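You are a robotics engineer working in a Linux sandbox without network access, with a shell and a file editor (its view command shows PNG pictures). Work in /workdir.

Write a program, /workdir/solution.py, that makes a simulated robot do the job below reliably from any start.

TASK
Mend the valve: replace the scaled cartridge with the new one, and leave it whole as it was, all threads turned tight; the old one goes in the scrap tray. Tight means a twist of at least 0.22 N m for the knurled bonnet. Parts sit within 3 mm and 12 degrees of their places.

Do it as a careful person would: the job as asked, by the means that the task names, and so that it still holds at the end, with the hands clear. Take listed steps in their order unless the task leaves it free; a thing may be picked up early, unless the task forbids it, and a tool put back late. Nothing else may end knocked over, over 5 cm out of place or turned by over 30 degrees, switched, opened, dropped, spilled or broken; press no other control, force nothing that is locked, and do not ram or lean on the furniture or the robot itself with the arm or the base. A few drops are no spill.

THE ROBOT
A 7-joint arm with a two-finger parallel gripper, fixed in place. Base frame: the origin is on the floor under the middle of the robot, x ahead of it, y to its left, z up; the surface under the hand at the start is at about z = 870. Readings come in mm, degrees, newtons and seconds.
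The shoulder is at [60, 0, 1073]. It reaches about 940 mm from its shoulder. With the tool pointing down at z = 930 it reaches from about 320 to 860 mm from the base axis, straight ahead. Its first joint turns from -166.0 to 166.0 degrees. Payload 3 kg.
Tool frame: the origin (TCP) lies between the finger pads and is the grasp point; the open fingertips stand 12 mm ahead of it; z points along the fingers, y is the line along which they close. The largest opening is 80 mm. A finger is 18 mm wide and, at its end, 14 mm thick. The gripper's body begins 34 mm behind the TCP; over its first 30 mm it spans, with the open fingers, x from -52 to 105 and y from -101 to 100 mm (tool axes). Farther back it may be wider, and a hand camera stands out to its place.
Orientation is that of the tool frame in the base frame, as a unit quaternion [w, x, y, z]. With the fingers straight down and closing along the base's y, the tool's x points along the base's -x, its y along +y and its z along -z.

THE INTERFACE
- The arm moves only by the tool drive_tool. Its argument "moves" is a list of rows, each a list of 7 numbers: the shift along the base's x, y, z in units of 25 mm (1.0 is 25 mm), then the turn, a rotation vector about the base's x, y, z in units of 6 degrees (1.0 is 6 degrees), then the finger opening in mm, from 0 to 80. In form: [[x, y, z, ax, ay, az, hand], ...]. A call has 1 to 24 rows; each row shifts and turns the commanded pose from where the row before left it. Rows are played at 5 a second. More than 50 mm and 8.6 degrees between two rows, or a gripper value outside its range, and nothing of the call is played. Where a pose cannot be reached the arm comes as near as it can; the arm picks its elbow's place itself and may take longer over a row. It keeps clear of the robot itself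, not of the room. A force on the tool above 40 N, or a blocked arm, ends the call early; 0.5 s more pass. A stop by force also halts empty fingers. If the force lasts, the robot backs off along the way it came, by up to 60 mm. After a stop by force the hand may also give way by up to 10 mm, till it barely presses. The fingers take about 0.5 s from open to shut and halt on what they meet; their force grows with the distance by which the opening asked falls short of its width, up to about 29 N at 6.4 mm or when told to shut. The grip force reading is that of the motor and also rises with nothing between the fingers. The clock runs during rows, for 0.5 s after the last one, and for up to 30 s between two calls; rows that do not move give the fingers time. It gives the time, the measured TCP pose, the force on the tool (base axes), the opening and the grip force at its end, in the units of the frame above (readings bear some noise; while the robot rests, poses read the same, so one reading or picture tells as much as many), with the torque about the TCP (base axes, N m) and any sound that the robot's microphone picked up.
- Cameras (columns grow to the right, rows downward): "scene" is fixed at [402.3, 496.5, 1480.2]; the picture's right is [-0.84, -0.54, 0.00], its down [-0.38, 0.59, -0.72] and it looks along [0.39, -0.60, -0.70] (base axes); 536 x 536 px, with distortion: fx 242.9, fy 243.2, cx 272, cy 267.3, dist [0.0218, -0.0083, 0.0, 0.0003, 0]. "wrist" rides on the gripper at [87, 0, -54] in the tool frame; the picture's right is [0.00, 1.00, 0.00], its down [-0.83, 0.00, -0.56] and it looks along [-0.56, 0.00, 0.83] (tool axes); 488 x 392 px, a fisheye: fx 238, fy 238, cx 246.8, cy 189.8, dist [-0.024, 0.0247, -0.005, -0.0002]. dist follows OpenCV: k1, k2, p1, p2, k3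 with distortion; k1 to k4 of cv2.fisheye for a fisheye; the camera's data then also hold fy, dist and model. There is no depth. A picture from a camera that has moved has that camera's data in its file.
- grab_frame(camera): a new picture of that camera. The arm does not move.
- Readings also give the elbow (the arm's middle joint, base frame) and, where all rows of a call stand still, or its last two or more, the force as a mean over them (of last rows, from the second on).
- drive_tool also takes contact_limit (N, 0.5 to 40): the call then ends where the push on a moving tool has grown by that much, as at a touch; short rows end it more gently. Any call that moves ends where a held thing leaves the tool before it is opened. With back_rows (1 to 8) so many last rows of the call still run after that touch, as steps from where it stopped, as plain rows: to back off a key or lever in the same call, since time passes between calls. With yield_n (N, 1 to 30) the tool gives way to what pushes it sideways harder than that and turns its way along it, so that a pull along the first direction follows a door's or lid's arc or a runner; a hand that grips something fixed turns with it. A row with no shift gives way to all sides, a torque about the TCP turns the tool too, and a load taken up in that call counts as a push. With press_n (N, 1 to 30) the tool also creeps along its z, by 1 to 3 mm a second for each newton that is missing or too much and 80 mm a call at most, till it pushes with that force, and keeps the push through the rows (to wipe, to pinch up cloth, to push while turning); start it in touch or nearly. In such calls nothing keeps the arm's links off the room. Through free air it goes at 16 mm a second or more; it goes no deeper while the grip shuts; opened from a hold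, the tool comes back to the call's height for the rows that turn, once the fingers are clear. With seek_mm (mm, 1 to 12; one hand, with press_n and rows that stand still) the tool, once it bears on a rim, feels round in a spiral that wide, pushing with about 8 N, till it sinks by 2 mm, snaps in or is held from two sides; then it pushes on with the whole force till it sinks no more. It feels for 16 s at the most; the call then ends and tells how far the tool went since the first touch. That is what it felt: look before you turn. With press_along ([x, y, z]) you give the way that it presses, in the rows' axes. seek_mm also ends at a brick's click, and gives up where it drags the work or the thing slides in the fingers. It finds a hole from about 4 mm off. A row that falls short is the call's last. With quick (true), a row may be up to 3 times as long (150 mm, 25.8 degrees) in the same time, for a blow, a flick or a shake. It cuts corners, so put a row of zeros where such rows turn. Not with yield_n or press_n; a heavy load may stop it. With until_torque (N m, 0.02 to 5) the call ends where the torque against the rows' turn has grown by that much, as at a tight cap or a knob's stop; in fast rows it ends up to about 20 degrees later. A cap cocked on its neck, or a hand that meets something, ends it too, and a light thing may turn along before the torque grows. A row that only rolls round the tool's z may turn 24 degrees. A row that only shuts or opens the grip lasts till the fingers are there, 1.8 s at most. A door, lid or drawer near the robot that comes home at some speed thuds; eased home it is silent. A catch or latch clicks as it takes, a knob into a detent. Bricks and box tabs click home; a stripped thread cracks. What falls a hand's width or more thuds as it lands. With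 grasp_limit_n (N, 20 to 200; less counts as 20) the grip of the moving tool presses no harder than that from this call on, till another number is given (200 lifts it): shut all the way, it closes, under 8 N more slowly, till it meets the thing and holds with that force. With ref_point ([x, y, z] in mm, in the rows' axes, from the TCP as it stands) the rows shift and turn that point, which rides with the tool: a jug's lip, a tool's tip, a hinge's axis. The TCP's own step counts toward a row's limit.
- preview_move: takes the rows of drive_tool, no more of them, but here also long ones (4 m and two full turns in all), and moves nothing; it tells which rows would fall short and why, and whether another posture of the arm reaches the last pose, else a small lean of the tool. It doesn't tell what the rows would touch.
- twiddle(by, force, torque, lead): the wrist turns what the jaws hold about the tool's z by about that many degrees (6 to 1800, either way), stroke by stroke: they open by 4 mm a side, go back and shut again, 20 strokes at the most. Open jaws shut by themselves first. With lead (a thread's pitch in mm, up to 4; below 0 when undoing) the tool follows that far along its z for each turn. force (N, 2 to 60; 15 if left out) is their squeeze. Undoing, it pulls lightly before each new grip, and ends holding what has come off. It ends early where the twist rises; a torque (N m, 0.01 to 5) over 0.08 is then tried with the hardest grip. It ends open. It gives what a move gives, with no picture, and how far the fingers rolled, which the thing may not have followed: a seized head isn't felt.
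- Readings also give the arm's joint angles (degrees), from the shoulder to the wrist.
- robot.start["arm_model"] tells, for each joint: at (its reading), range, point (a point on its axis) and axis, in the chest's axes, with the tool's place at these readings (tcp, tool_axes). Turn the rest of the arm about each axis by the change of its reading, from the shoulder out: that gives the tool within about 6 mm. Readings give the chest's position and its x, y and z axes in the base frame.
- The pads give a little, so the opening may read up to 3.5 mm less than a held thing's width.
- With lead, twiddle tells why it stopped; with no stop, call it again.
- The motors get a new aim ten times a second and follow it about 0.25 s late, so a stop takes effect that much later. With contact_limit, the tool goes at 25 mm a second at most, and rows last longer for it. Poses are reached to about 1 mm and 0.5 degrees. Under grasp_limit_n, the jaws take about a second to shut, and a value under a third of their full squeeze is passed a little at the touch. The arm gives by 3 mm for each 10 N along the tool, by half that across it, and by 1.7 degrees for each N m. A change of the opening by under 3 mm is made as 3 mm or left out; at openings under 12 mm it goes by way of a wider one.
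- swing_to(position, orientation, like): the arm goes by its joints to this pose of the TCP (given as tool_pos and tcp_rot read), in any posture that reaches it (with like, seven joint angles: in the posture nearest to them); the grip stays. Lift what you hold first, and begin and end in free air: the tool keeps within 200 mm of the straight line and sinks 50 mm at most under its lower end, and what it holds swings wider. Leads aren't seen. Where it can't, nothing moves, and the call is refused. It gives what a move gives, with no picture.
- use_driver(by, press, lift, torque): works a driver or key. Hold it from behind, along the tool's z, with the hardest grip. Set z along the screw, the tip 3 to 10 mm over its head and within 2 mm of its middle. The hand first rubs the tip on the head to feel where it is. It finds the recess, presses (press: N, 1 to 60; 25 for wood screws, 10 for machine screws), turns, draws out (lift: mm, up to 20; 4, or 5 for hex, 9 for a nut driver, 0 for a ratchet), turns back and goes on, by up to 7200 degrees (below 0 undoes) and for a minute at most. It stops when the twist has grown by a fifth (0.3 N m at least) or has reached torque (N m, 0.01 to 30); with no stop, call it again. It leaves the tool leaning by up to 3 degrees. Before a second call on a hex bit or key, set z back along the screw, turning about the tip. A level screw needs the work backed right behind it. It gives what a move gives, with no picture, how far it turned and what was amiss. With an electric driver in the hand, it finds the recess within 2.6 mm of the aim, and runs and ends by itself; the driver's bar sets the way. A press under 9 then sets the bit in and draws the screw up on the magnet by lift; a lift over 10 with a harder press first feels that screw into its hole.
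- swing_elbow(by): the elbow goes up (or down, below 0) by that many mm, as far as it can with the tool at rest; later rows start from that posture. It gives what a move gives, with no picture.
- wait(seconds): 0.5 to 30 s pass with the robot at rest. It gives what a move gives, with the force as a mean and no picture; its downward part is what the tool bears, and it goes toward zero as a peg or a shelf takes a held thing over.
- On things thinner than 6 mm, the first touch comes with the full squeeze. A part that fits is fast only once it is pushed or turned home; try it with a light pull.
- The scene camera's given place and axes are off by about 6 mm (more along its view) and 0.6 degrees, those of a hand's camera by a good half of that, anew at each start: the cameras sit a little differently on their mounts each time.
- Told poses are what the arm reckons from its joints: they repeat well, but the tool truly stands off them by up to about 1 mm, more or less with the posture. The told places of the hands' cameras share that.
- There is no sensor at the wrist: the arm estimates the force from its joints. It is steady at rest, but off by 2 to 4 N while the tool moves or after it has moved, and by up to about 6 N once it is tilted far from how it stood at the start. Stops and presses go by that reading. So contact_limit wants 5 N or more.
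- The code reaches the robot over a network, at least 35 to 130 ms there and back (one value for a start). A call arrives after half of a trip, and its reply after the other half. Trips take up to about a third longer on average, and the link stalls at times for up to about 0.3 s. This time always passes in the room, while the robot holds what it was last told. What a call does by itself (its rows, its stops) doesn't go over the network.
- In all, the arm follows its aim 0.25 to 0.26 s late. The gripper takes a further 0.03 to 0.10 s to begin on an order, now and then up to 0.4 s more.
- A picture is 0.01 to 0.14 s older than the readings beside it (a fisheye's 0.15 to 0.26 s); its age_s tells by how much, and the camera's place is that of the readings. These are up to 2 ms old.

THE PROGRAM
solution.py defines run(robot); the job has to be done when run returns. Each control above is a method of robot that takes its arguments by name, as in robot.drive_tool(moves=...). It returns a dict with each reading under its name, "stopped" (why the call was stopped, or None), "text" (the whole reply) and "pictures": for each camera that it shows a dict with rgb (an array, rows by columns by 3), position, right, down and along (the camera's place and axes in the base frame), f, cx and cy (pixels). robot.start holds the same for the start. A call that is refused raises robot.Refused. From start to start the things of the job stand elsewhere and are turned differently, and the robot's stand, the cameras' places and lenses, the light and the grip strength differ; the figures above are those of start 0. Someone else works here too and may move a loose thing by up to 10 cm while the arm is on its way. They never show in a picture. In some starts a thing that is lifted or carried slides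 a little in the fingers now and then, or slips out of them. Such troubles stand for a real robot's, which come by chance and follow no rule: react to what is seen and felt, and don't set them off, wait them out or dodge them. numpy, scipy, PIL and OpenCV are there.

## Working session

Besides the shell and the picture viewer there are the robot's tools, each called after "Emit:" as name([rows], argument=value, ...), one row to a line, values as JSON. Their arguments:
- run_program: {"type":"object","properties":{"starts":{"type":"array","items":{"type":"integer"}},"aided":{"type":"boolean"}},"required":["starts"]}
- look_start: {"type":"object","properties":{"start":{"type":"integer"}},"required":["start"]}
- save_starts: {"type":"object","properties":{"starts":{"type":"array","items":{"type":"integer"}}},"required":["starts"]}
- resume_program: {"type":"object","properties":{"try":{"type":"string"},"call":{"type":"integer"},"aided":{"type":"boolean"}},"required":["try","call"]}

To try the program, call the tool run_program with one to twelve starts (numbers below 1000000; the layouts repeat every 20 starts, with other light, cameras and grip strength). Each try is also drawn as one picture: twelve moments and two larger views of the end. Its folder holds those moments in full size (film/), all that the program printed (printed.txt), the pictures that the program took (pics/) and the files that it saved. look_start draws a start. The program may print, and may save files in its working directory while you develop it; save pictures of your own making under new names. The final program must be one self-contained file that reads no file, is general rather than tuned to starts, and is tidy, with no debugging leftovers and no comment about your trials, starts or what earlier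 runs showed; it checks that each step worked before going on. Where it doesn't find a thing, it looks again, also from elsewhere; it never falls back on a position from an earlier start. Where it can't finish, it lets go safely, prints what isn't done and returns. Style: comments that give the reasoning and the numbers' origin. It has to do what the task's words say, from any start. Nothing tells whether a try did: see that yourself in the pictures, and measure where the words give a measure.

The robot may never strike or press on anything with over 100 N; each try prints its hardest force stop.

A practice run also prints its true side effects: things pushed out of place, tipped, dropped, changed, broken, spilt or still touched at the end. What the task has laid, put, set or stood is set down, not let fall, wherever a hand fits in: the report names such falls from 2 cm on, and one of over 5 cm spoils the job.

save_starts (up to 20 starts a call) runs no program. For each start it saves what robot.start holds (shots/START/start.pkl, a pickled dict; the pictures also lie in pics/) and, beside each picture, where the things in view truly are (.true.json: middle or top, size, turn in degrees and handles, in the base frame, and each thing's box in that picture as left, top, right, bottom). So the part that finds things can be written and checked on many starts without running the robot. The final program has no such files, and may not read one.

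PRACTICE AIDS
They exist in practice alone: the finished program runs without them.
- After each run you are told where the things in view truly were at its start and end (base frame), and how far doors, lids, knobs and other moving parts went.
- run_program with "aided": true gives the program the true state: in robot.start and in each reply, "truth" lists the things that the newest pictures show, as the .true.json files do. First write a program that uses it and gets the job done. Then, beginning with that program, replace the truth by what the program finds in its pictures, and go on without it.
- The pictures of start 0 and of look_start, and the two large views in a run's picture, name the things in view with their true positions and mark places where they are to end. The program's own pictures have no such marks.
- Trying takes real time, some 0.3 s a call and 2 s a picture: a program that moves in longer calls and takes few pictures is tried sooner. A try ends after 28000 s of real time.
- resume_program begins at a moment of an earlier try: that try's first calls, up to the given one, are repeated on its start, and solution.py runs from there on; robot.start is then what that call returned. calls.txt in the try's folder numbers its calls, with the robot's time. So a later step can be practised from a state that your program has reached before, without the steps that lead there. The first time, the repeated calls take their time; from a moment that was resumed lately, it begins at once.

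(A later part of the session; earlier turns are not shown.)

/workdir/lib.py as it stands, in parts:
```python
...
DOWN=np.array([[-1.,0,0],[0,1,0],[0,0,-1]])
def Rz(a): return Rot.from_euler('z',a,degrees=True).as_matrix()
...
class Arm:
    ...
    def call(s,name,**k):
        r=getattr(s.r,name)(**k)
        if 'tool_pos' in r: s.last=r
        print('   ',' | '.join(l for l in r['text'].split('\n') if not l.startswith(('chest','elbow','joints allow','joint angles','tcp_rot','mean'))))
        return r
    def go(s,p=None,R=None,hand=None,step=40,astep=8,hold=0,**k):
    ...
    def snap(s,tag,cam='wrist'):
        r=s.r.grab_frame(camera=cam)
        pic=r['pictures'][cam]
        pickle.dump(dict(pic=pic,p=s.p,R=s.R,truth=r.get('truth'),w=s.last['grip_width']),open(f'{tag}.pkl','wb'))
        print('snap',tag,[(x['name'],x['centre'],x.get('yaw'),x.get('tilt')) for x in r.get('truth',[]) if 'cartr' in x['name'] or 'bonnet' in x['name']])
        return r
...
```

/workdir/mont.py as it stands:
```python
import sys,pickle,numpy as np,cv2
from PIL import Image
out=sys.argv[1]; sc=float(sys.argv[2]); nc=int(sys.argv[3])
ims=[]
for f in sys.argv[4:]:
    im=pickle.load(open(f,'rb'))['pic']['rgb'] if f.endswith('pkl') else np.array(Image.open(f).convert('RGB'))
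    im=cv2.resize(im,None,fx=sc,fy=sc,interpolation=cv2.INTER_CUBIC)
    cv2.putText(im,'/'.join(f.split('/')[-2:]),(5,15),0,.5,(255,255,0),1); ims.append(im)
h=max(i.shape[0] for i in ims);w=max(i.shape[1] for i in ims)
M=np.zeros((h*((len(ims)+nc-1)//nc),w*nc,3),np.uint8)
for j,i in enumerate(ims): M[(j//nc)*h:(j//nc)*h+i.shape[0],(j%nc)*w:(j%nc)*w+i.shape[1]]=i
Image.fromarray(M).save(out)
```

View /workdir/a.png

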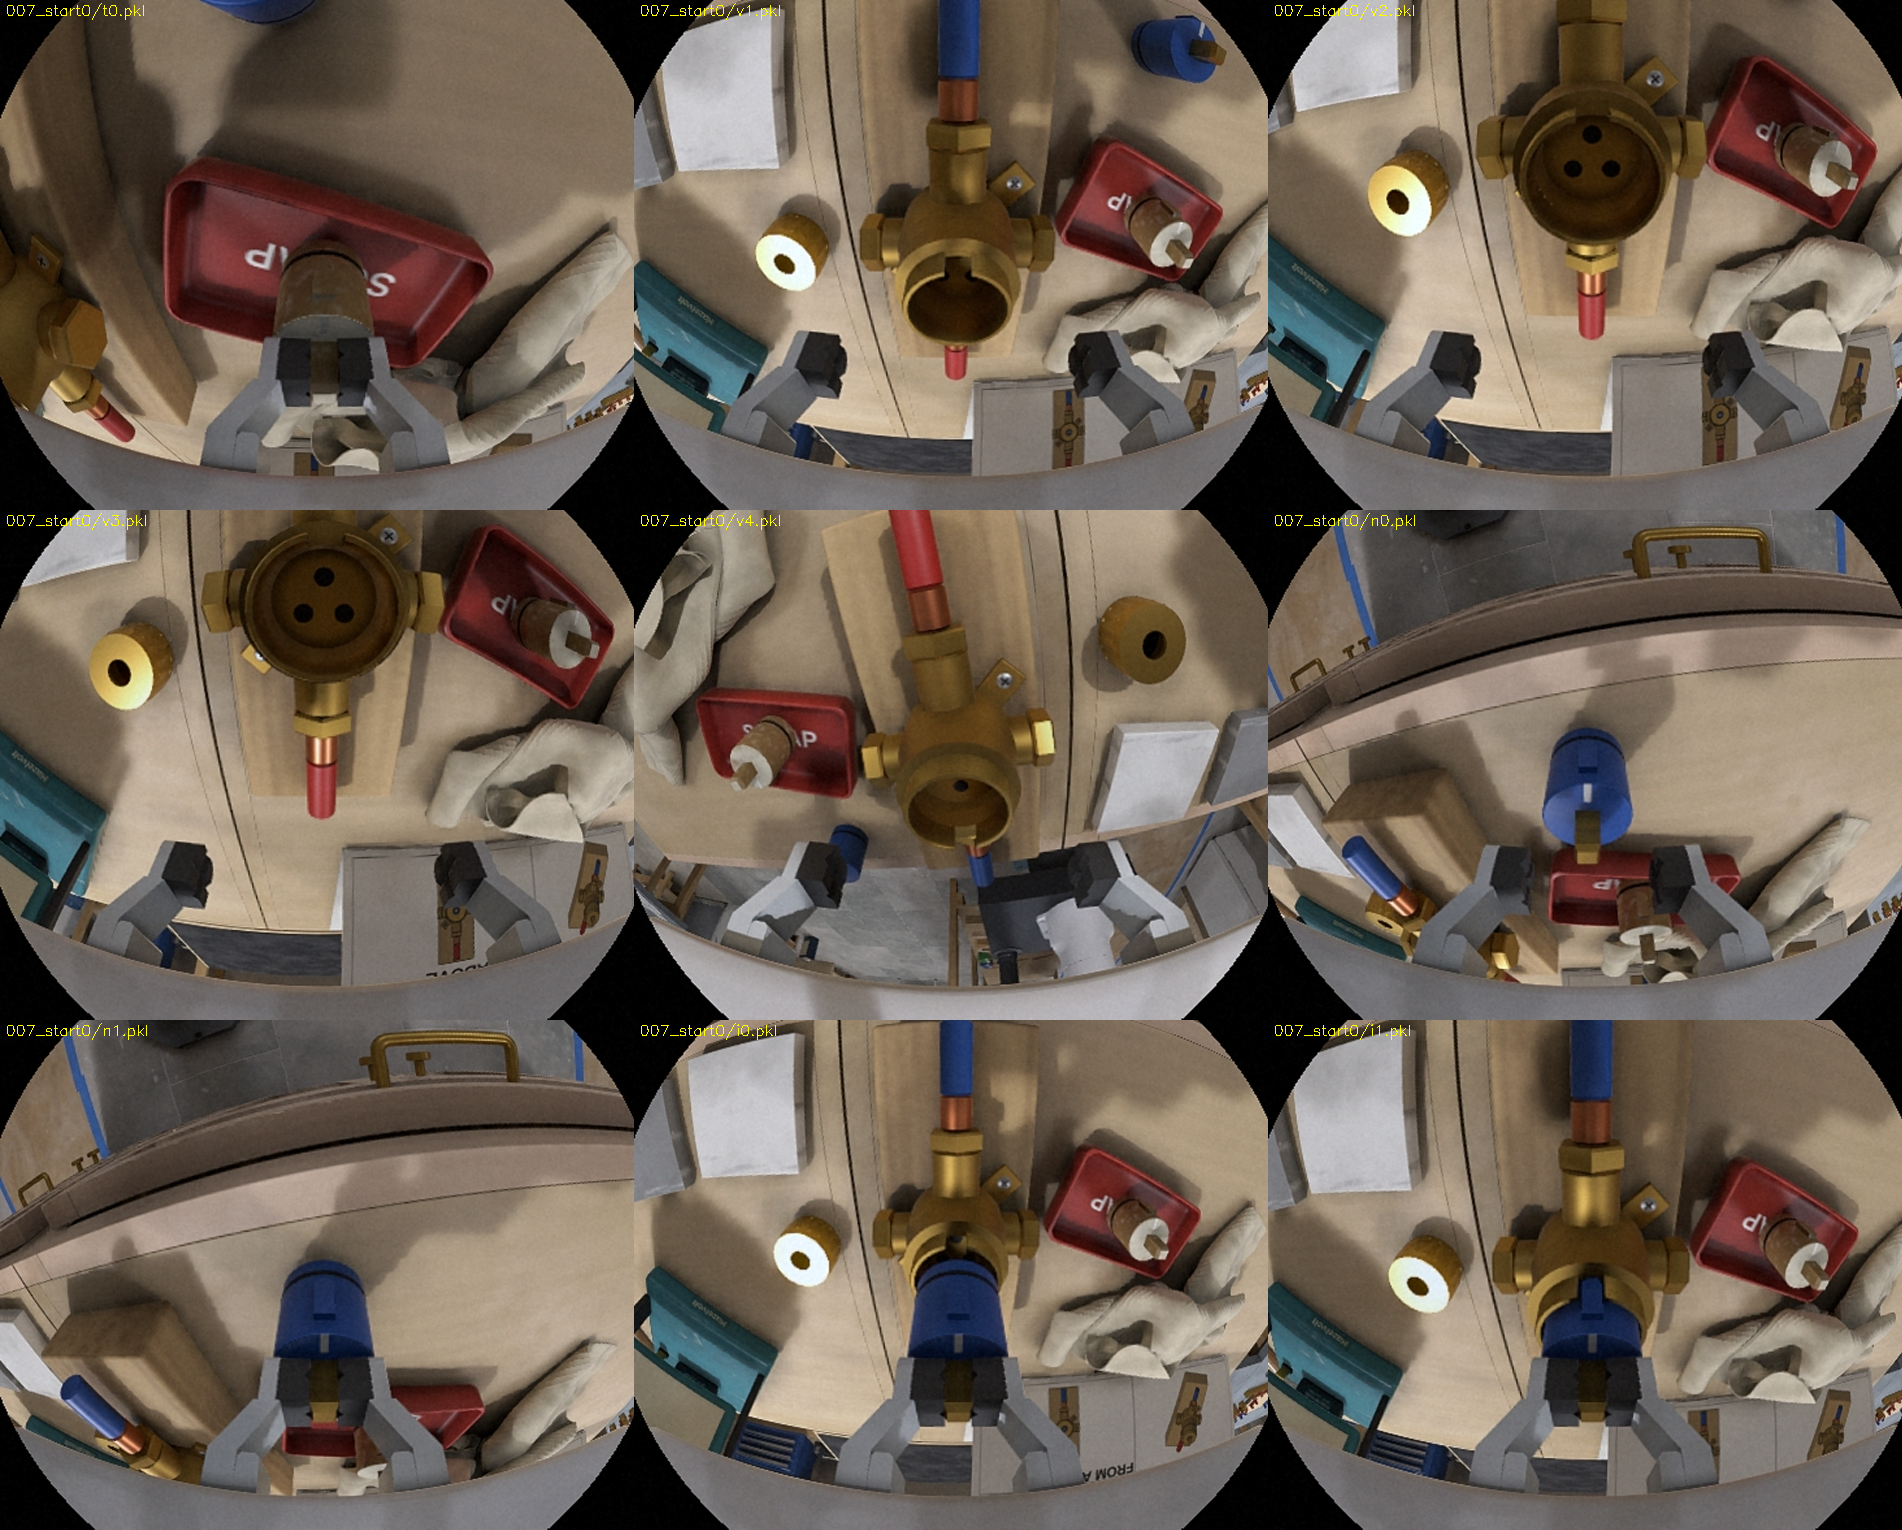

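```bash
cd /workdir; tail -2 runs/007_start0/calls.txt; cat > body.py <<'E'
def run(robot):
    a=Arm(robot); a.hand=0
    V=np.array([653.8,175.,0]); P=np.array([689.3,54.3])
    def held():
        assert a.last['grip_width']>5, 'lost'
    a.go(hand=40,hold=2); a.go([V[0],V[1],1040],DOWN); a.snap('c0')
    a.go([*P,1040],Rz(90)@DOWN,hand=70)
    a.go([*P,930]); a.go([*P,888],step=10); 
    a.go(hand=0,hold=2); a.snap('b0')
    a.go([*P,1035]); held()
    a.go([V[0],V[1],1035],Rz(90)@DOWN); held()
    a.go([V[0],V[1],1025],Rz(90)@DOWN); held(); a.snap('b1')
    a.go([V[0],V[1],1000],Rz(90)@DOWN,step=5,contact_limit=6); held()
    a.go([V[0],V[1],975],Rz(90)@DOWN,step=2,contact_limit=6); held(); a.snap('b2')
    for i in range(3):
        r=a.call('twiddle',by=720,force=20,lead=2,torque=0.3); a.snap(f't{i}'); print(r['joint angles'])
        if r['stopped']: break
E
cat lib.py body.py > solution.py
```

```text
72 222.1 s drive_tool
73 222.2 s grab_frame
```

Emit:
resume_program(try="007_start0", call=73, aided=true)

```text
start 0: the program ran to its end; ended at 352 s after 21 calls; force stops 0; side effects: none; picture: runs/008_start0/film.png
truly, at the start (base frame, mm): new cartridge middle [543.0, 295.0, 900.0], turned -101.0 degrees; knurled bonnet middle [655.0, 175.0, 973.0], turned -90.0 degrees; scaled cartridge middle [654.0, 175.0, 972.0], turned -90.0 degrees; tray top [659.0, 311.0, 874.0], turned -108.0 degrees; stone sample middle [570.0, 19.0, 878.0], turned -96.0 degrees; shower valve middle [655.0, 175.0, 920.0], turned -90.0 degrees; stone sample middle [571.0, -112.0, 878.0], turned -90.0 degrees; flood light head middle [808.0, -145.0, 1023.0], turned to 0.0 degrees (shut 0.0, open 60.0)
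truly, at the end (base frame, mm): new cartridge middle [653.0, 177.0, 972.0], turned -92.0 degrees; knurled bonnet middle [654.0, 177.0, 973.0], turned -6.0 degrees; scaled cartridge middle [658.0, 311.0, 904.0], turned -90.0 degrees; tray top [659.0, 311.0, 874.0], turned -108.0 degrees; shower valve middle [654.0, 177.0, 920.0], turned -92.0 degrees; scrap tray middle [659.0, 311.0, 881.0], turned -108.0 degrees; stone sample middle [570.0, 19.0, 878.0], turned -96.0 degrees; canvas drop cloth middle [767.0, 395.0, 891.0], its own corners [[745.0, 403.0, 872.0], [823.0, 271.0, 871.0], [761.0, 344.0, 928.0], [662.0, 531.0, 872.0]], 17% lying open; stone sample middle [571.0, -112.0, 878.0], turned -90.0 degrees; island cabinet drawer middle [681.0, 400.0, 740.0], slid to 0.0 (shut 0.0, open 400.0); flood light head middle [808.0, -145.0, 1023.0], turned to 0.0 degrees (shut 0.0, open 60.0); shower valve leaflet middle [973.0, 401.0, 1003.0], turned -92.0 degrees; flood light middle [858.0, -186.0, 955.0], turned -130.0 degrees; drawer cabinet drawer middle [681.0, -202.0, 740.0], slid to 0.0 (shut 0.0, open 400.0)
truly, parts that move: flood light head turns from 0 (shut) to 60 (open) degrees: 0 at the start, 0 to 0 on the way, 0 at the end; island cabinet drawer slides from 0 (shut) to 400 (open) mm: 0 at the start, 0 to 0 on the way, 0 at the end; flood light switch turns from 0 (shut) to 50 (open) degrees: -0 at the start, -0 to -0 on the way, -0 at the end; drawer cabinet drawer slides from 0 (shut) to 400 (open) mm: 0 at the start, 0 to 0 on the way, 0 at the end
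ge', [658.0, 311.0, 904.0], -90.0, 0)]
    t: 234.0 | tool_pos: [689.6, 53.7, 1035.2] | ft_force: [1.7, -1.3, -1.4] | moment: [0.07, 0.25, -0.12] | grip_width: 50.8 | grasp_force: 29.0
    t: 235.4 | tool_pos: [654.0, 174.7, 1035.1] | ft_force: [-0.4, -1.2, -1.5] | moment: [0.33, 0.04, -0.07] | grip_width: 50.8 | grasp_force: 28.9
    t: 236.3 | tool_pos: [653.5, 175.5, 1024.8] | ft_force: [0.3, -0.4, -1.4] | moment: [0.14, 0.08, -0.07] | grip_width: 50.8 | grasp_force: 29.8
snap b1 [('new cartridge', [653.0, 175.0, 972.0], -90.0, 0), ('knurled bonnet', [653.0, 176.0, 1021.0], 3.0, 1), ('scaled cartridge', [658.0, 311.0, 904.0], -90.0, 0)]
    t: 238.1 | tool_pos: [654.0, 175.2, 999.7] | ft_force: [1.0, 0.7, -0.3] | moment: [0.07, 0.16, -0.01] | grip_width: 50.8 | grasp_force: 29.0
    t: 240.7 | tool_pos: [654.1, 174.4, 985.3] | ft_force: [1.3, -0.2, 0.0] | moment: [-0.09, 0.11, -0.01] | grip_width: 50.8 | grasp_force: 29.0 | stopped in row 10: the force on the tool changed by as much as was asked; the commanded pose now lies on the row's line, as far along as the tool got
snap b2 [('new cartridge', [653.0, 175.0, 972.0], -90.0, 0), ('knurled bonnet', [654.0, 175.0, 981.0], 3.0, 0), ('scaled cartridge', [658.0, 311.0, 904.0], -90.0, 0)]
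    t: 289.9 | tool_pos: [653.6, 174.7, 982.0] | ft_force: [1.1, 0.3, -0.2] | moment: [0.01, 0.1, -0.06] | grip_width: 64.8 | grasp_force: 0.0 | fingers rolled: 720.0 | strokes: 6
snap t0 [('new cartridge', [653.0, 175.0, 972.0], -90.0, 0), ('knurled bonnet', [654.0, 175.0, 977.0], 3.0, 0), ('scaled cartridge', [658.0, 311.0, 904.0], -90.0, 0)]
[-7.8, 18.9, 25.9, 109.2, -9.0, 53.8, -67.2]
    t: 339.2 | tool_pos: [653.3, 174.7, 978.1] | ft_force: [3.1, 0.7, -0.5] | moment: [-0.11, 0.38, -0.15] | grip_width: 64.8 | grasp_force: 0.1 | fingers rolled: 720.0 | strokes: 6
snap t1 [('new cartridge', [652.0, 175.0, 972.0], -90.0, 0), ('knurled bonnet', [654.0, 175.0, 973.0], 2.0, 0), ('scaled cartridge', [658.0, 311.0, 904.0], -90.0, 0)]
[-2.2, 18.5, 19.6, 109.4, -5.9, 53.0, -69.0]
    t: 351.7 | tool_pos: [652.9, 174.7, 978.4] | ft_force: [-0.2, 0.7, -0.6] | moment: [0.03, 0.14, -0.13] | grip_width: 65.5 | grasp_force: 0.0 | fingers rolled: 11.0 | strokes: 2 | stopped: the twist at the wrist rose to the torque asked for
snap t2 [('new cartridge', [653.0, 177.0, 972.0], -92.0, 0), ('knurled bonnet', [654.0, 177.0, 973.0], -6.0, 0), ('scaled cartridge', [658.0, 311.0, 904.0], -90.0, 0)]
[0.4, 17.8, 16.9, 110.1, -5.1, 52.1, -49.5]
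```

```bash
cd /workdir; d=$(ls -d runs/* | tail -1); echo $d; cat $d/printed.txt | cut -c1-360; python3 mont.py a.png 1.3 3 $d/*.pkl
```

```text
runs/008_start0
    t: 223.7 | tool_pos: [653.2, 175.2, 997.6] | ft_force: [0.8, 0.0, -0.6] | moment: [0.03, 0.2, 0.01] | grip_width: 40.6 | grasp_force: 0.0
    t: 224.7 | tool_pos: [653.7, 175.0, 1039.4] | ft_force: [0.7, 0.2, -0.5] | moment: [0.02, 0.19, -0.09] | grip_width: 40.6 | grasp_force: 0.0
snap c0 [('new cartridge', [653.0, 175.0, 972.0], -90.0, 0), ('knurled bonnet', [689.0, 54.0, 884.0], 2.0, 0), ('scaled cartridge', [658.0, 311.0, 904.0], -90.0, 0)]
    t: 227.9 | tool_pos: [690.4, 53.8, 1039.6] | ft_force: [1.9, -0.2, -0.9] | moment: [0.15, 0.31, -0.13] | grip_width: 70.3 | grasp_force: 0.1
    t: 229.1 | tool_pos: [688.8, 55.1, 929.9] | ft_force: [0.7, -0.2, 0.7] | moment: [0.07, 0.1, -0.14] | grip_width: 70.3 | grasp_force: 0.1
    t: 230.8 | tool_pos: [688.6, 53.9, 887.5] | ft_force: [1.7, -0.6, -1.0] | moment: [0.19, 0.25, -0.1] | grip_width: 70.3 | grasp_force: 0.1
    t: 232.4 | tool_pos: [688.6, 53.8, 887.6] | ft_force: [1.7, -0.6, -0.9] | moment: [0.21, 0.24, -0.08] | grip_width: 50.8 | grasp_force: 28.9
snap b0 [('new cartridge', [653.0, 175.0, 972.0], -90.0, 0), ('knurled bonnet', [689.0, 54.0, 884.0], 3.0, 0), ('scaled cartridge', [658.0, 311.0, 904.0], -90.0, 0)]
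    t: 234.0 | tool_pos: [689.6, 53.7, 1035.2] | ft_force: [1.7, -1.3, -1.4] | moment: [0.07, 0.25, -0.12] | grip_width: 50.8 | grasp_force: 29.0
    t: 235.4 | tool_pos: [654.0, 174.7, 1035.1] | ft_force: [-0.4, -1.2, -1.5] | moment: [0.33, 0.04, -0.07] | grip_width: 50.8 | grasp_force: 28.9
    t: 236.3 | tool_pos: [653.5, 175.5, 1024.8] | ft_force: [0.3, -0.4, -1.4] | moment: [0.14, 0.08, -0.07] | grip_width: 50.8 | grasp_force: 29.8
snap b1 [('new cartridge', [653.0, 175.0, 972.0], -90.0, 0), ('knurled bonnet', [653.0, 176.0, 1021.0], 3.0, 1), ('scaled cartridge', [658.0, 311.0, 904.0], -90.0, 0)]
    t: 238.1 | tool_pos: [654.0, 175.2, 999.7] | ft_force: [1.0, 0.7, -0.3] | moment: [0.07, 0.16, -0.01] | grip_width: 50.8 | grasp_force: 29.0
    t: 240.7 | tool_pos: [654.1, 174.4, 985.3] | ft_force: [1.3, -0.2, 0.0] | moment: [-0.09, 0.11, -0.01] | grip_width: 50.8 | grasp_force: 29.0 | stopped in row 10: the force on the tool changed by as much as was asked; the commanded pose now lies on the row's line, as far along as the tool got
snap b2 [('new cartridge', [653.0, 175.0, 972.0], -90.0, 0), ('knurled bonnet', [654.0, 175.0, 981.0], 3.0, 0), ('scaled cartridge', [658.0, 311.0, 904.0], -90.0, 0)]
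    t: 289.9 | tool_pos: [653.6, 174.7, 982.0] | ft_force: [1.1, 0.3, -0.2] | moment: [0.01, 0.1, -0.06] | grip_width: 64.8 | grasp_force: 0.0 | fingers rolled: 720.0 | strokes: 6
snap t0 [('new cartridge', [653.0, 175.0, 972.0], -90.0, 0), ('knurled bonnet', [654.0, 175.0, 977.0], 3.0, 0), ('scaled cartridge', [658.0, 311.0, 904.0], -90.0, 0)]
[-7.8, 18.9, 25.9, 109.2, -9.0, 53.8, -67.2]
    t: 339.2 | tool_pos: [653.3, 174.7, 978.1] | ft_force: [3.1, 0.7, -0.5] | moment: [-0.11, 0.38, -0.15] | grip_width: 64.8 | grasp_force: 0.1 | fingers rolled: 720.0 | strokes: 6
snap t1 [('new cartridge', [652.0, 175.0, 972.0], -90.0, 0), ('knurled bonnet', [654.0, 175.0, 973.0], 2.0, 0), ('scaled cartridge', [658.0, 311.0, 904.0], -90.0, 0)]
[-2.2, 18.5, 19.6, 109.4, -5.9, 53.0, -69.0]
    t: 351.7 | tool_pos: [652.9, 174.7, 978.4] | ft_force: [-0.2, 0.7, -0.6] | moment: [0.03, 0.14, -0.13] | grip_width: 65.5 | grasp_force: 0.0 | fingers rolled: 11.0 | strokes: 2 | stopped: the twist at the wrist rose to the torque asked for
snap t2 [('new cartridge', [653.0, 177.0, 972.0], -92.0, 0), ('knurled bonnet', [654.0, 177.0, 973.0], -6.0, 0), ('scaled cartridge', [658.0, 311.0, 904.0], -90.0, 0)]
[0.4, 17.8, 16.9, 110.1, -5.1, 52.1, -49.5]
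```

View /workdir/a.png

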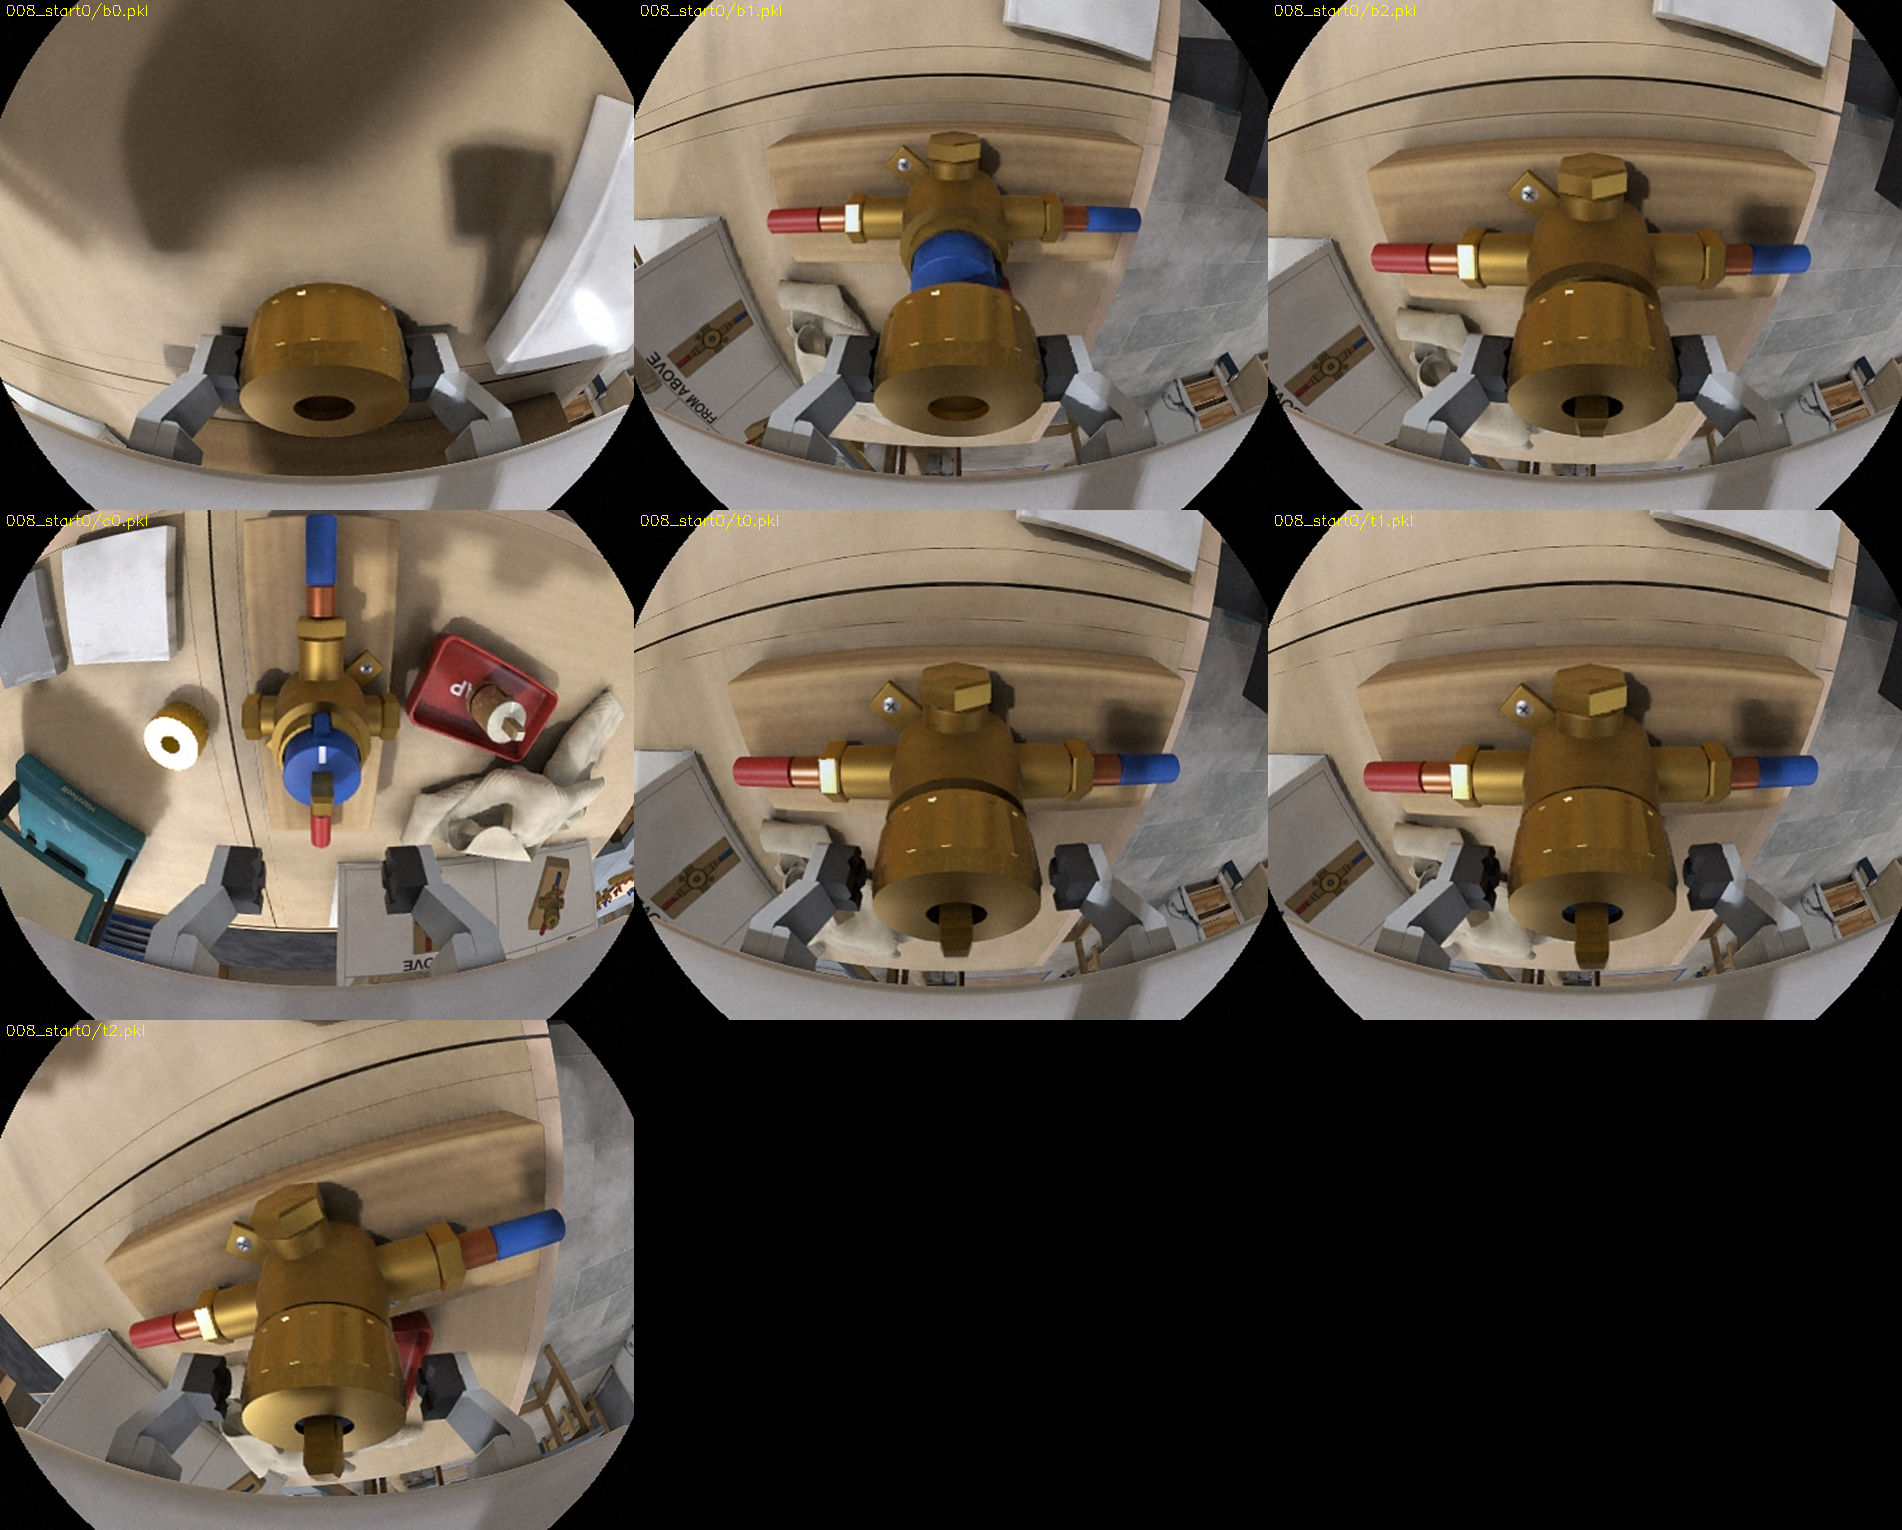

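```bash
cd /workdir; tail -6 runs/008_start0/calls.txt; cat > body.py <<'E'
def run(robot):
    a=Arm(robot)
    def yaw(): 
        R=a.R; return np.degrees(np.arctan2(-R[1,0],-R[0,0]))
    def turn(d,n=1,hand=0,**k):
        r=robot.drive_tool(moves=[[0,0,0,0,0,d/6/n,hand]]*n+[[0,0,0,0,0,0,hand]]*2,**k); a.last=r
        tr=r.get('truth',[])
        print(f"{yaw():.1f}",r['moment'],r['ft_force'],r['grip_width'],[(x['name'][:7],x['centre'],x.get('yaw')) for x in tr if 'valve'==x['name'][-5:] or 'bonnet' in x['name']],r['stopped'])
    turn(10,3,hand=65); turn(-5,3,hand=65);turn(-5,3,hand=65)
    turn(0)
    for i in range(16):
        turn(-2,2)
        if i%4==3: a.snap('x')
    turn(0,hand=65); turn(0,hand=0)
    for i in range(10):
        turn(2,2)
        if i%3==0: a.snap('x')
E
cat lib.py body.py > solution.py
```

```text
89 289.9 s twiddle
90 290.0 s grab_frame
91 339.2 s twiddle
92 339.3 s grab_frame
93 351.7 s twiddle
94 351.9 s grab_frame
```

Emit:
resume_program(try="008_start0", call=92, aided=true)

```text
start 0: the program ran to its end; ended at 388 s after 40 calls; force stops 0; side effects: wj bonnet is still touched; picture: runs/009_start0/film.png
truly, at the start (base frame, mm): new cartridge middle [543.0, 295.0, 900.0], turned -101.0 degrees; knurled bonnet middle [655.0, 175.0, 973.0], turned -90.0 degrees; scaled cartridge middle [654.0, 175.0, 972.0], turned -90.0 degrees; tray top [659.0, 311.0, 874.0], turned -108.0 degrees; stone sample middle [570.0, 19.0, 878.0], turned -96.0 degrees; shower valve middle [655.0, 175.0, 920.0], turned -90.0 degrees; stone sample middle [571.0, -112.0, 878.0], turned -90.0 degrees; flood light head middle [808.0, -145.0, 1023.0], turned to 0.0 degrees (shut 0.0, open 60.0)
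truly, at the end (base frame, mm): new cartridge middle [651.0, 172.0, 972.0], turned -92.0 degrees; knurled bonnet middle [652.0, 171.0, 973.0], turned -3.0 degrees; scaled cartridge middle [658.0, 311.0, 904.0], turned -90.0 degrees; tray top [659.0, 311.0, 874.0], turned -108.0 degrees; shower valve middle [652.0, 171.0, 920.0], turned -92.0 degrees; scrap tray middle [659.0, 311.0, 881.0], turned -108.0 degrees; stone sample middle [570.0, 19.0, 878.0], turned -96.0 degrees; canvas drop cloth middle [767.0, 395.0, 891.0], its own corners [[745.0, 403.0, 872.0], [823.0, 271.0, 871.0], [761.0, 344.0, 928.0], [662.0, 531.0, 872.0]], 17% lying open; stone sample middle [571.0, -112.0, 878.0], turned -90.0 degrees; island cabinet drawer middle [681.0, 400.0, 740.0], slid to 0.0 (shut 0.0, open 400.0); flood light head middle [808.0, -145.0, 1023.0], turned to 0.0 degrees (shut 0.0, open 60.0); shower valve leaflet middle [973.0, 401.0, 1003.0], turned -92.0 degrees; flood light middle [858.0, -186.0, 955.0], turned -130.0 degrees; drawer cabinet drawer middle [681.0, -202.0, 740.0], slid to 0.0 (shut 0.0, open 400.0)
truly, parts that move: flood light head turns from 0 (shut) to 60 (open) degrees: 0 at the start, 0 to 0 on the way, 0 at the end; island cabinet drawer slides from 0 (shut) to 400 (open) mm: 0 at the start, 0 to 0 on the way, 0 at the end; flood light switch turns from 0 (shut) to 50 (open) degrees: -0 at the start, -0 to -0 on the way, -0 at the end; drawer cabinet drawer slides from 0 (shut) to 400 (open) mm: 0 at the start, 0 to 0 on the way, 0 at the end
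 [650.0, 173.0, 972.0], -103.0, 0), ('knurled bonnet', [651.0, 173.0, 973.0], -20.0, 0), ('scaled cartridge', [658.0, 311.0, 904.0], -90.0, 0)]
56.7 [0.22, 0.18, -0.17] [1.6, -1.1, -1.4] 65.1 [('knurled', [651.0, 173.0, 973.0], -20.0), ('shower ', [651.0, 173.0, 920.0], -103.0)] None
56.9 [0.78, 0.83, -0.03] [2.4, -2.3, -0.4] 50.0 [('knurled', [651.0, 172.0, 973.0], -20.0), ('shower ', [651.0, 172.0, 920.0], -103.0)] None
58.8 [0.54, 0.83, -0.34] [3.0, -1.7, -0.3] 50.0 [('knurled', [651.0, 172.0, 973.0], -20.0), ('shower ', [651.0, 172.0, 920.0], -102.0)] None
snap x [('new cartridge', [650.0, 173.0, 972.0], -102.0, 0), ('knurled bonnet', [651.0, 172.0, 973.0], -20.0, 0), ('scaled cartridge', [658.0, 311.0, 904.0], -90.0, 0)]
60.5 [-0.21, -0.52, -0.52] [0.5, -1.3, -1.8] 50.0 [('knurled', [650.0, 172.0, 973.0], -18.0), ('shower ', [650.0, 172.0, 920.0], -101.0)] None
62.5 [-0.16, -0.71, -0.51] [-0.9, -0.8, -1.7] 50.0 [('knurled', [651.0, 171.0, 973.0], -16.0), ('shower ', [651.0, 171.0, 920.0], -100.0)] None
64.7 [-0.11, -0.5, -0.46] [1.8, -0.8, -1.2] 50.0 [('knurled', [651.0, 172.0, 973.0], -14.0), ('shower ', [651.0, 172.0, 920.0], -98.0)] None
snap x [('new cartridge', [650.0, 172.0, 972.0], -98.0, 0), ('knurled bonnet', [651.0, 172.0, 973.0], -14.0, 0), ('scaled cartridge', [658.0, 311.0, 904.0], -90.0, 0)]
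66.6 [0.21, 0.81, -0.51] [3.5, -0.5, -2.0] 50.0 [('knurled', [652.0, 171.0, 973.0], -13.0), ('shower ', [652.0, 171.0, 920.0], -96.0)] None
68.6 [0.31, 0.8, -0.13] [-0.1, -1.5, 1.2] 50.0 [('knurled', [651.0, 171.0, 973.0], -11.0), ('shower ', [651.0, 171.0, 920.0], -95.0)] None
70.3 [0.33, 0.93, -0.42] [2.3, -1.9, -0.1] 50.0 [('knurled', [652.0, 171.0, 973.0], -9.0), ('shower ', [652.0, 171.0, 920.0], -94.0)] None
snap x [('new cartridge', [650.0, 172.0, 972.0], -94.0, 0), ('knurled bonnet', [652.0, 171.0, 973.0], -9.0, 0), ('scaled cartridge', [658.0, 311.0, 904.0], -90.0, 0)]
72.4 [0.3, 0.76, -0.25] [-0.5, -2.2, 2.4] 50.0 [('knurled', [652.0, 171.0, 973.0], -7.0), ('shower ', [652.0, 171.0, 920.0], -93.0)] None
74.5 [0.26, 0.56, -0.45] [3.1, -1.2, -0.6] 50.0 [('knurled', [652.0, 171.0, 973.0], -5.0), ('shower ', [652.0, 171.0, 920.0], -92.0)] None
76.7 [0.19, 0.05, -0.36] [0.6, -1.1, -0.9] 50.0 [('knurled', [652.0, 171.0, 973.0], -3.0), ('shower ', [652.0, 171.0, 920.0], -92.0)] None
snap x [('new cartridge', [651.0, 172.0, 972.0], -92.0, 0), ('knurled bonnet', [652.0, 171.0, 973.0], -3.0, 0), ('scaled cartridge', [658.0, 311.0, 904.0], -90.0, 0)]
```

```bash
cd /workdir; d=$(ls -d runs/* | tail -1); echo $d; cat $d/printed.txt | cut -c1-200
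```

```text
runs/009_start0
99.0 [-0.13, 0.36, -0.19] [1.6, 0.4, -1.2] 64.8 [('knurled', [654.0, 175.0, 973.0], 2.0), ('shower ', [654.0, 175.0, 920.0], -90.0)] None
94.0 [-0.18, 0.33, -0.11] [2.3, 1.2, -1.0] 64.8 [('knurled', [654.0, 175.0, 973.0], 2.0), ('shower ', [654.0, 175.0, 920.0], -90.0)] None
89.0 [-0.03, 0.34, -0.06] [2.2, -0.3, -1.0] 64.8 [('knurled', [654.0, 175.0, 973.0], 2.0), ('shower ', [654.0, 175.0, 920.0], -90.0)] None
89.0 [-0.15, 1.08, -0.04] [-0.2, -1.2, 2.7] 50.8 [('knurled', [653.0, 175.0, 973.0], 2.0), ('shower ', [653.0, 175.0, 920.0], -90.0)] None
87.1 [-0.11, 1.2, 0.08] [2.3, -0.8, 1.6] 50.8 [('knurled', [653.0, 175.0, 973.0], 0.0), ('shower ', [653.0, 175.0, 920.0], -90.0)] None
85.4 [-0.02, 0.52, 0.07] [3.4, 0.7, -0.7] 50.8 [('knurled', [652.0, 175.0, 973.0], -1.0), ('shower ', [652.0, 175.0, 920.0], -90.0)] None
83.4 [-0.1, 0.87, 0.24] [-0.5, 0.1, 2.3] 50.8 [('knurled', [653.0, 175.0, 973.0], -3.0), ('shower ', [653.0, 175.0, 920.0], -91.0)] None
81.7 [-0.14, -0.7, 0.0] [0.7, 1.4, -0.2] 50.8 [('knurled', [653.0, 175.0, 973.0], -5.0), ('shower ', [653.0, 175.0, 920.0], -91.0)] None
snap x [('new cartridge', [651.0, 175.0, 972.0], -91.0, 0), ('knurled bonnet', [653.0, 175.0, 973.0], -5.0, 0), ('scaled cartridge', [658.0, 311.0, 904.0], -90.0, 0)]
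79.8 [-0.17, -0.73, 0.12] [-0.3, 0.7, 0.2] 50.8 [('knurled', [653.0, 174.0, 973.0], -7.0), ('shower ', [653.0, 174.0, 920.0], -92.0)] None
77.8 [-0.29, 0.47, 0.46] [0.0, 0.8, 2.1] 50.8 [('knurled', [652.0, 175.0, 973.0], -8.0), ('shower ', [652.0, 175.0, 920.0], -92.0)] None
75.9 [-0.11, -0.57, -0.02] [0.9, 2.1, 0.0] 50.8 [('knurled', [653.0, 174.0, 973.0], -10.0), ('shower ', [653.0, 174.0, 920.0], -94.0)] None
73.5 [-0.18, -0.72, -0.08] [-0.6, 0.3, -0.8] 50.8 [('knurled', [653.0, 174.0, 973.0], -11.0), ('shower ', [653.0, 174.0, 920.0], -95.0)] None
snap x [('new cartridge', [652.0, 174.0, 972.0], -95.0, 0), ('knurled bonnet', [653.0, 174.0, 973.0], -11.0, 0), ('scaled cartridge', [658.0, 311.0, 904.0], -90.0, 0)]
71.4 [-0.11, 0.59, -0.13] [4.0, 2.9, -0.8] 50.4 [('knurled', [653.0, 174.0, 973.0], -12.0), ('shower ', [653.0, 174.0, 920.0], -95.0)] None
69.4 [-0.22, -0.56, -0.14] [-0.8, 3.4, -1.0] 50.4 [('knurled', [652.0, 173.0, 973.0], -12.0), ('shower ', [652.0, 173.0, 920.0], -95.0)] None
67.6 [0.15, 0.61, 0.19] [0.2, 1.6, 1.2] 50.0 [('knurled', [652.0, 173.0, 973.0], -12.0), ('shower ', [652.0, 173.0, 920.0], -96.0)] None
65.9 [0.38, 0.41, 0.57] [0.2, -0.9, 1.2] 50.0 [('knurled', [652.0, 173.0, 973.0], -13.0), ('shower ', [652.0, 173.0, 920.0], -96.0)] None
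snap x [('new cartridge', [651.0, 173.0, 972.0], -96.0, 0), ('knurled bonnet', [652.0, 173.0, 973.0], -13.0, 0), ('scaled cartridge', [658.0, 311.0, 904.0], -90.0, 0)]
63.6 [-0.33, -0.55, -0.1] [1.5, 0.0, -0.9] 50.0 [('knurled', [652.0, 173.0, 973.0], -14.0), ('shower ', [652.0, 173.0, 920.0], -98.0)] None
61.7 [-0.32, -0.59, -0.04] [0.0, 0.0, -0.9] 50.0 [('knurled', [652.0, 173.0, 973.0], -16.0), ('shower ', [652.0, 173.0, 920.0], -99.0)] None
59.5 [-0.4, -0.45, -0.08] [1.6, 0.0, -0.8] 50.0 [('knurled', [651.0, 172.0, 973.0], -18.0), ('shower ', [651.0, 172.0, 920.0], -101.0)] None
57.4 [0.54, 0.51, 0.39] [-0.6, -1.9, -0.2] 50.0 [('knurled', [651.0, 173.0, 973.0], -20.0), ('shower ', [651.0, 173.0, 920.0], -103.0)] None
snap x [('new cartridge', [650.0, 173.0, 972.0], -103.0, 0), ('knurled bonnet', [651.0, 173.0, 973.0], -20.0, 0), ('scaled cartridge', [658.0, 311.0, 904.0], -90.0, 0)]
56.7 [0.22, 0.18, -0.17] [1.6, -1.1, -1.4] 65.1 [('knurled', [651.0, 173.0, 973.0], -20.0), ('shower ', [651.0, 173.0, 920.0], -103.0)] None
56.9 [0.78, 0.83, -0.03] [2.4, -2.3, -0.4] 50.0 [('knurled', [651.0, 172.0, 973.0], -20.0), ('shower ', [651.0, 172.0, 920.0], -103.0)] None
58.8 [0.54, 0.83, -0.34] [3.0, -1.7, -0.3] 50.0 [('knurled', [651.0, 172.0, 973.0], -20.0), ('shower ', [651.0, 172.0, 920.0], -102.0)] None
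snap x [('new cartridge', [650.0, 173.0, 972.0], -102.0, 0), ('knurled bonnet', [651.0, 172.0, 973.0], -20.0, 0), ('scaled cartridge', [658.0, 311.0, 904.0], -90.0, 0)]
60.5 [-0.21, -0.52, -0.52] [0.5, -1.3, -1.8] 50.0 [('knurled', [650.0, 172.0, 973.0], -18.0), ('shower ', [650.0, 172.0, 920.0], -101.0)] None
62.5 [-0.16, -0.71, -0.51] [-0.9, -0.8, -1.7] 50.0 [('knurled', [651.0, 171.0, 973.0], -16.0), ('shower ', [651.0, 171.0, 920.0], -100.0)] None
64.7 [-0.11, -0.5, -0.46] [1.8, -0.8, -1.2] 50.0 [('knurled', [651.0, 172.0, 973.0], -14.0), ('shower ', [651.0, 172.0, 920.0], -98.0)] None
snap x [('new cartridge', [650.0, 172.0, 972.0], -98.0, 0), ('knurled bonnet', [651.0, 172.0, 973.0], -14.0, 0), ('scaled cartridge', [658.0, 311.0, 904.0], -90.0, 0)]
66.6 [0.21, 0.81, -0.51] [3.5, -0.5, -2.0] 50.0 [('knurled', [652.0, 171.0, 973.0], -13.0), ('shower ', [652.0, 171.0, 920.0], -96.0)] None
68.6 [0.31, 0.8, -0.13] [-0.1, -1.5, 1.2] 50.0 [('knurled', [651.0, 171.0, 973.0], -11.0), ('shower ', [651.0, 171.0, 920.0], -95.0)] None
70.3 [0.33, 0.93, -0.42] [2.3, -1.9, -0.1] 50.0 [('knurled', [652.0, 171.0, 973.0], -9.0), ('shower ', [652.0, 171.0, 920.0], -94.0)] None
snap x [('new cartridge', [650.0, 172.0, 972.0], -94.0, 0), ('knurled bonnet', [652.0, 171.0, 973.0], -9.0, 0), ('scaled cartridge', [658.0, 311.0, 904.0], -90.0, 0)]
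72.4 [0.3, 0.76, -0.25] [-0.5, -2.2, 2.4] 50.0 [('knurled', [652.0, 171.0, 973.0], -7.0), ('shower ', [652.0, 171.0, 920.0], -93.0)] None
74.5 [0.26, 0.56, -0.45] [3.1, -1.2, -0.6] 50.0 [('knurled', [652.0, 171.0, 973.0], -5.0), ('shower ', [652.0, 171.0, 920.0], -92.0)] None
76.7 [0.19, 0.05, -0.36] [0.6, -1.1, -0.9] 50.0 [('knurled', [652.0, 171.0, 973.0], -3.0), ('shower ', [652.0, 171.0, 920.0], -92.0)] None
snap x [('new cartridge', [651.0, 172.0, 972.0], -92.0, 0), ('knurled bonnet', [652.0, 171.0, 973.0], -3.0, 0), ('scaled cartridge', [658.0, 311.0, 904.0], -90.0, 0)]
```

```bash
cd /workdir; cat > body.py <<'E'
def run(robot):
    a=Arm(robot)
    def yaw(): 
        R=a.R; return np.degrees(np.arctan2(-R[1,0],-R[0,0]))
    def turn(d,n=1,hand=0,look=True,**k):
        r=robot.drive_tool(moves=[[0,0,0,0,0,d/6/n,hand]]*n+[[0,0,0,0,0,0,hand]]*2,**k); a.last=r
        tr=r.get('truth',[])
        print(f"{r['t']} {yaw():.1f}",r['tool_pos'],r['moment'],r['ft_force'],r['grip_width'],[(x['centre'],x.get('yaw')) for x in tr if 'valve'==x['name'][-5:] or 'bonnet' in x['name']],r['stopped'], r.get('sound',''))
    turn(0)
    turn(0,8,press_n=18)
    for i in range(18):
        turn(-2,2,press_n=18)
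    a.snap('x')
E
cat lib.py body.py > solution.py
```

```text
(no output)
```

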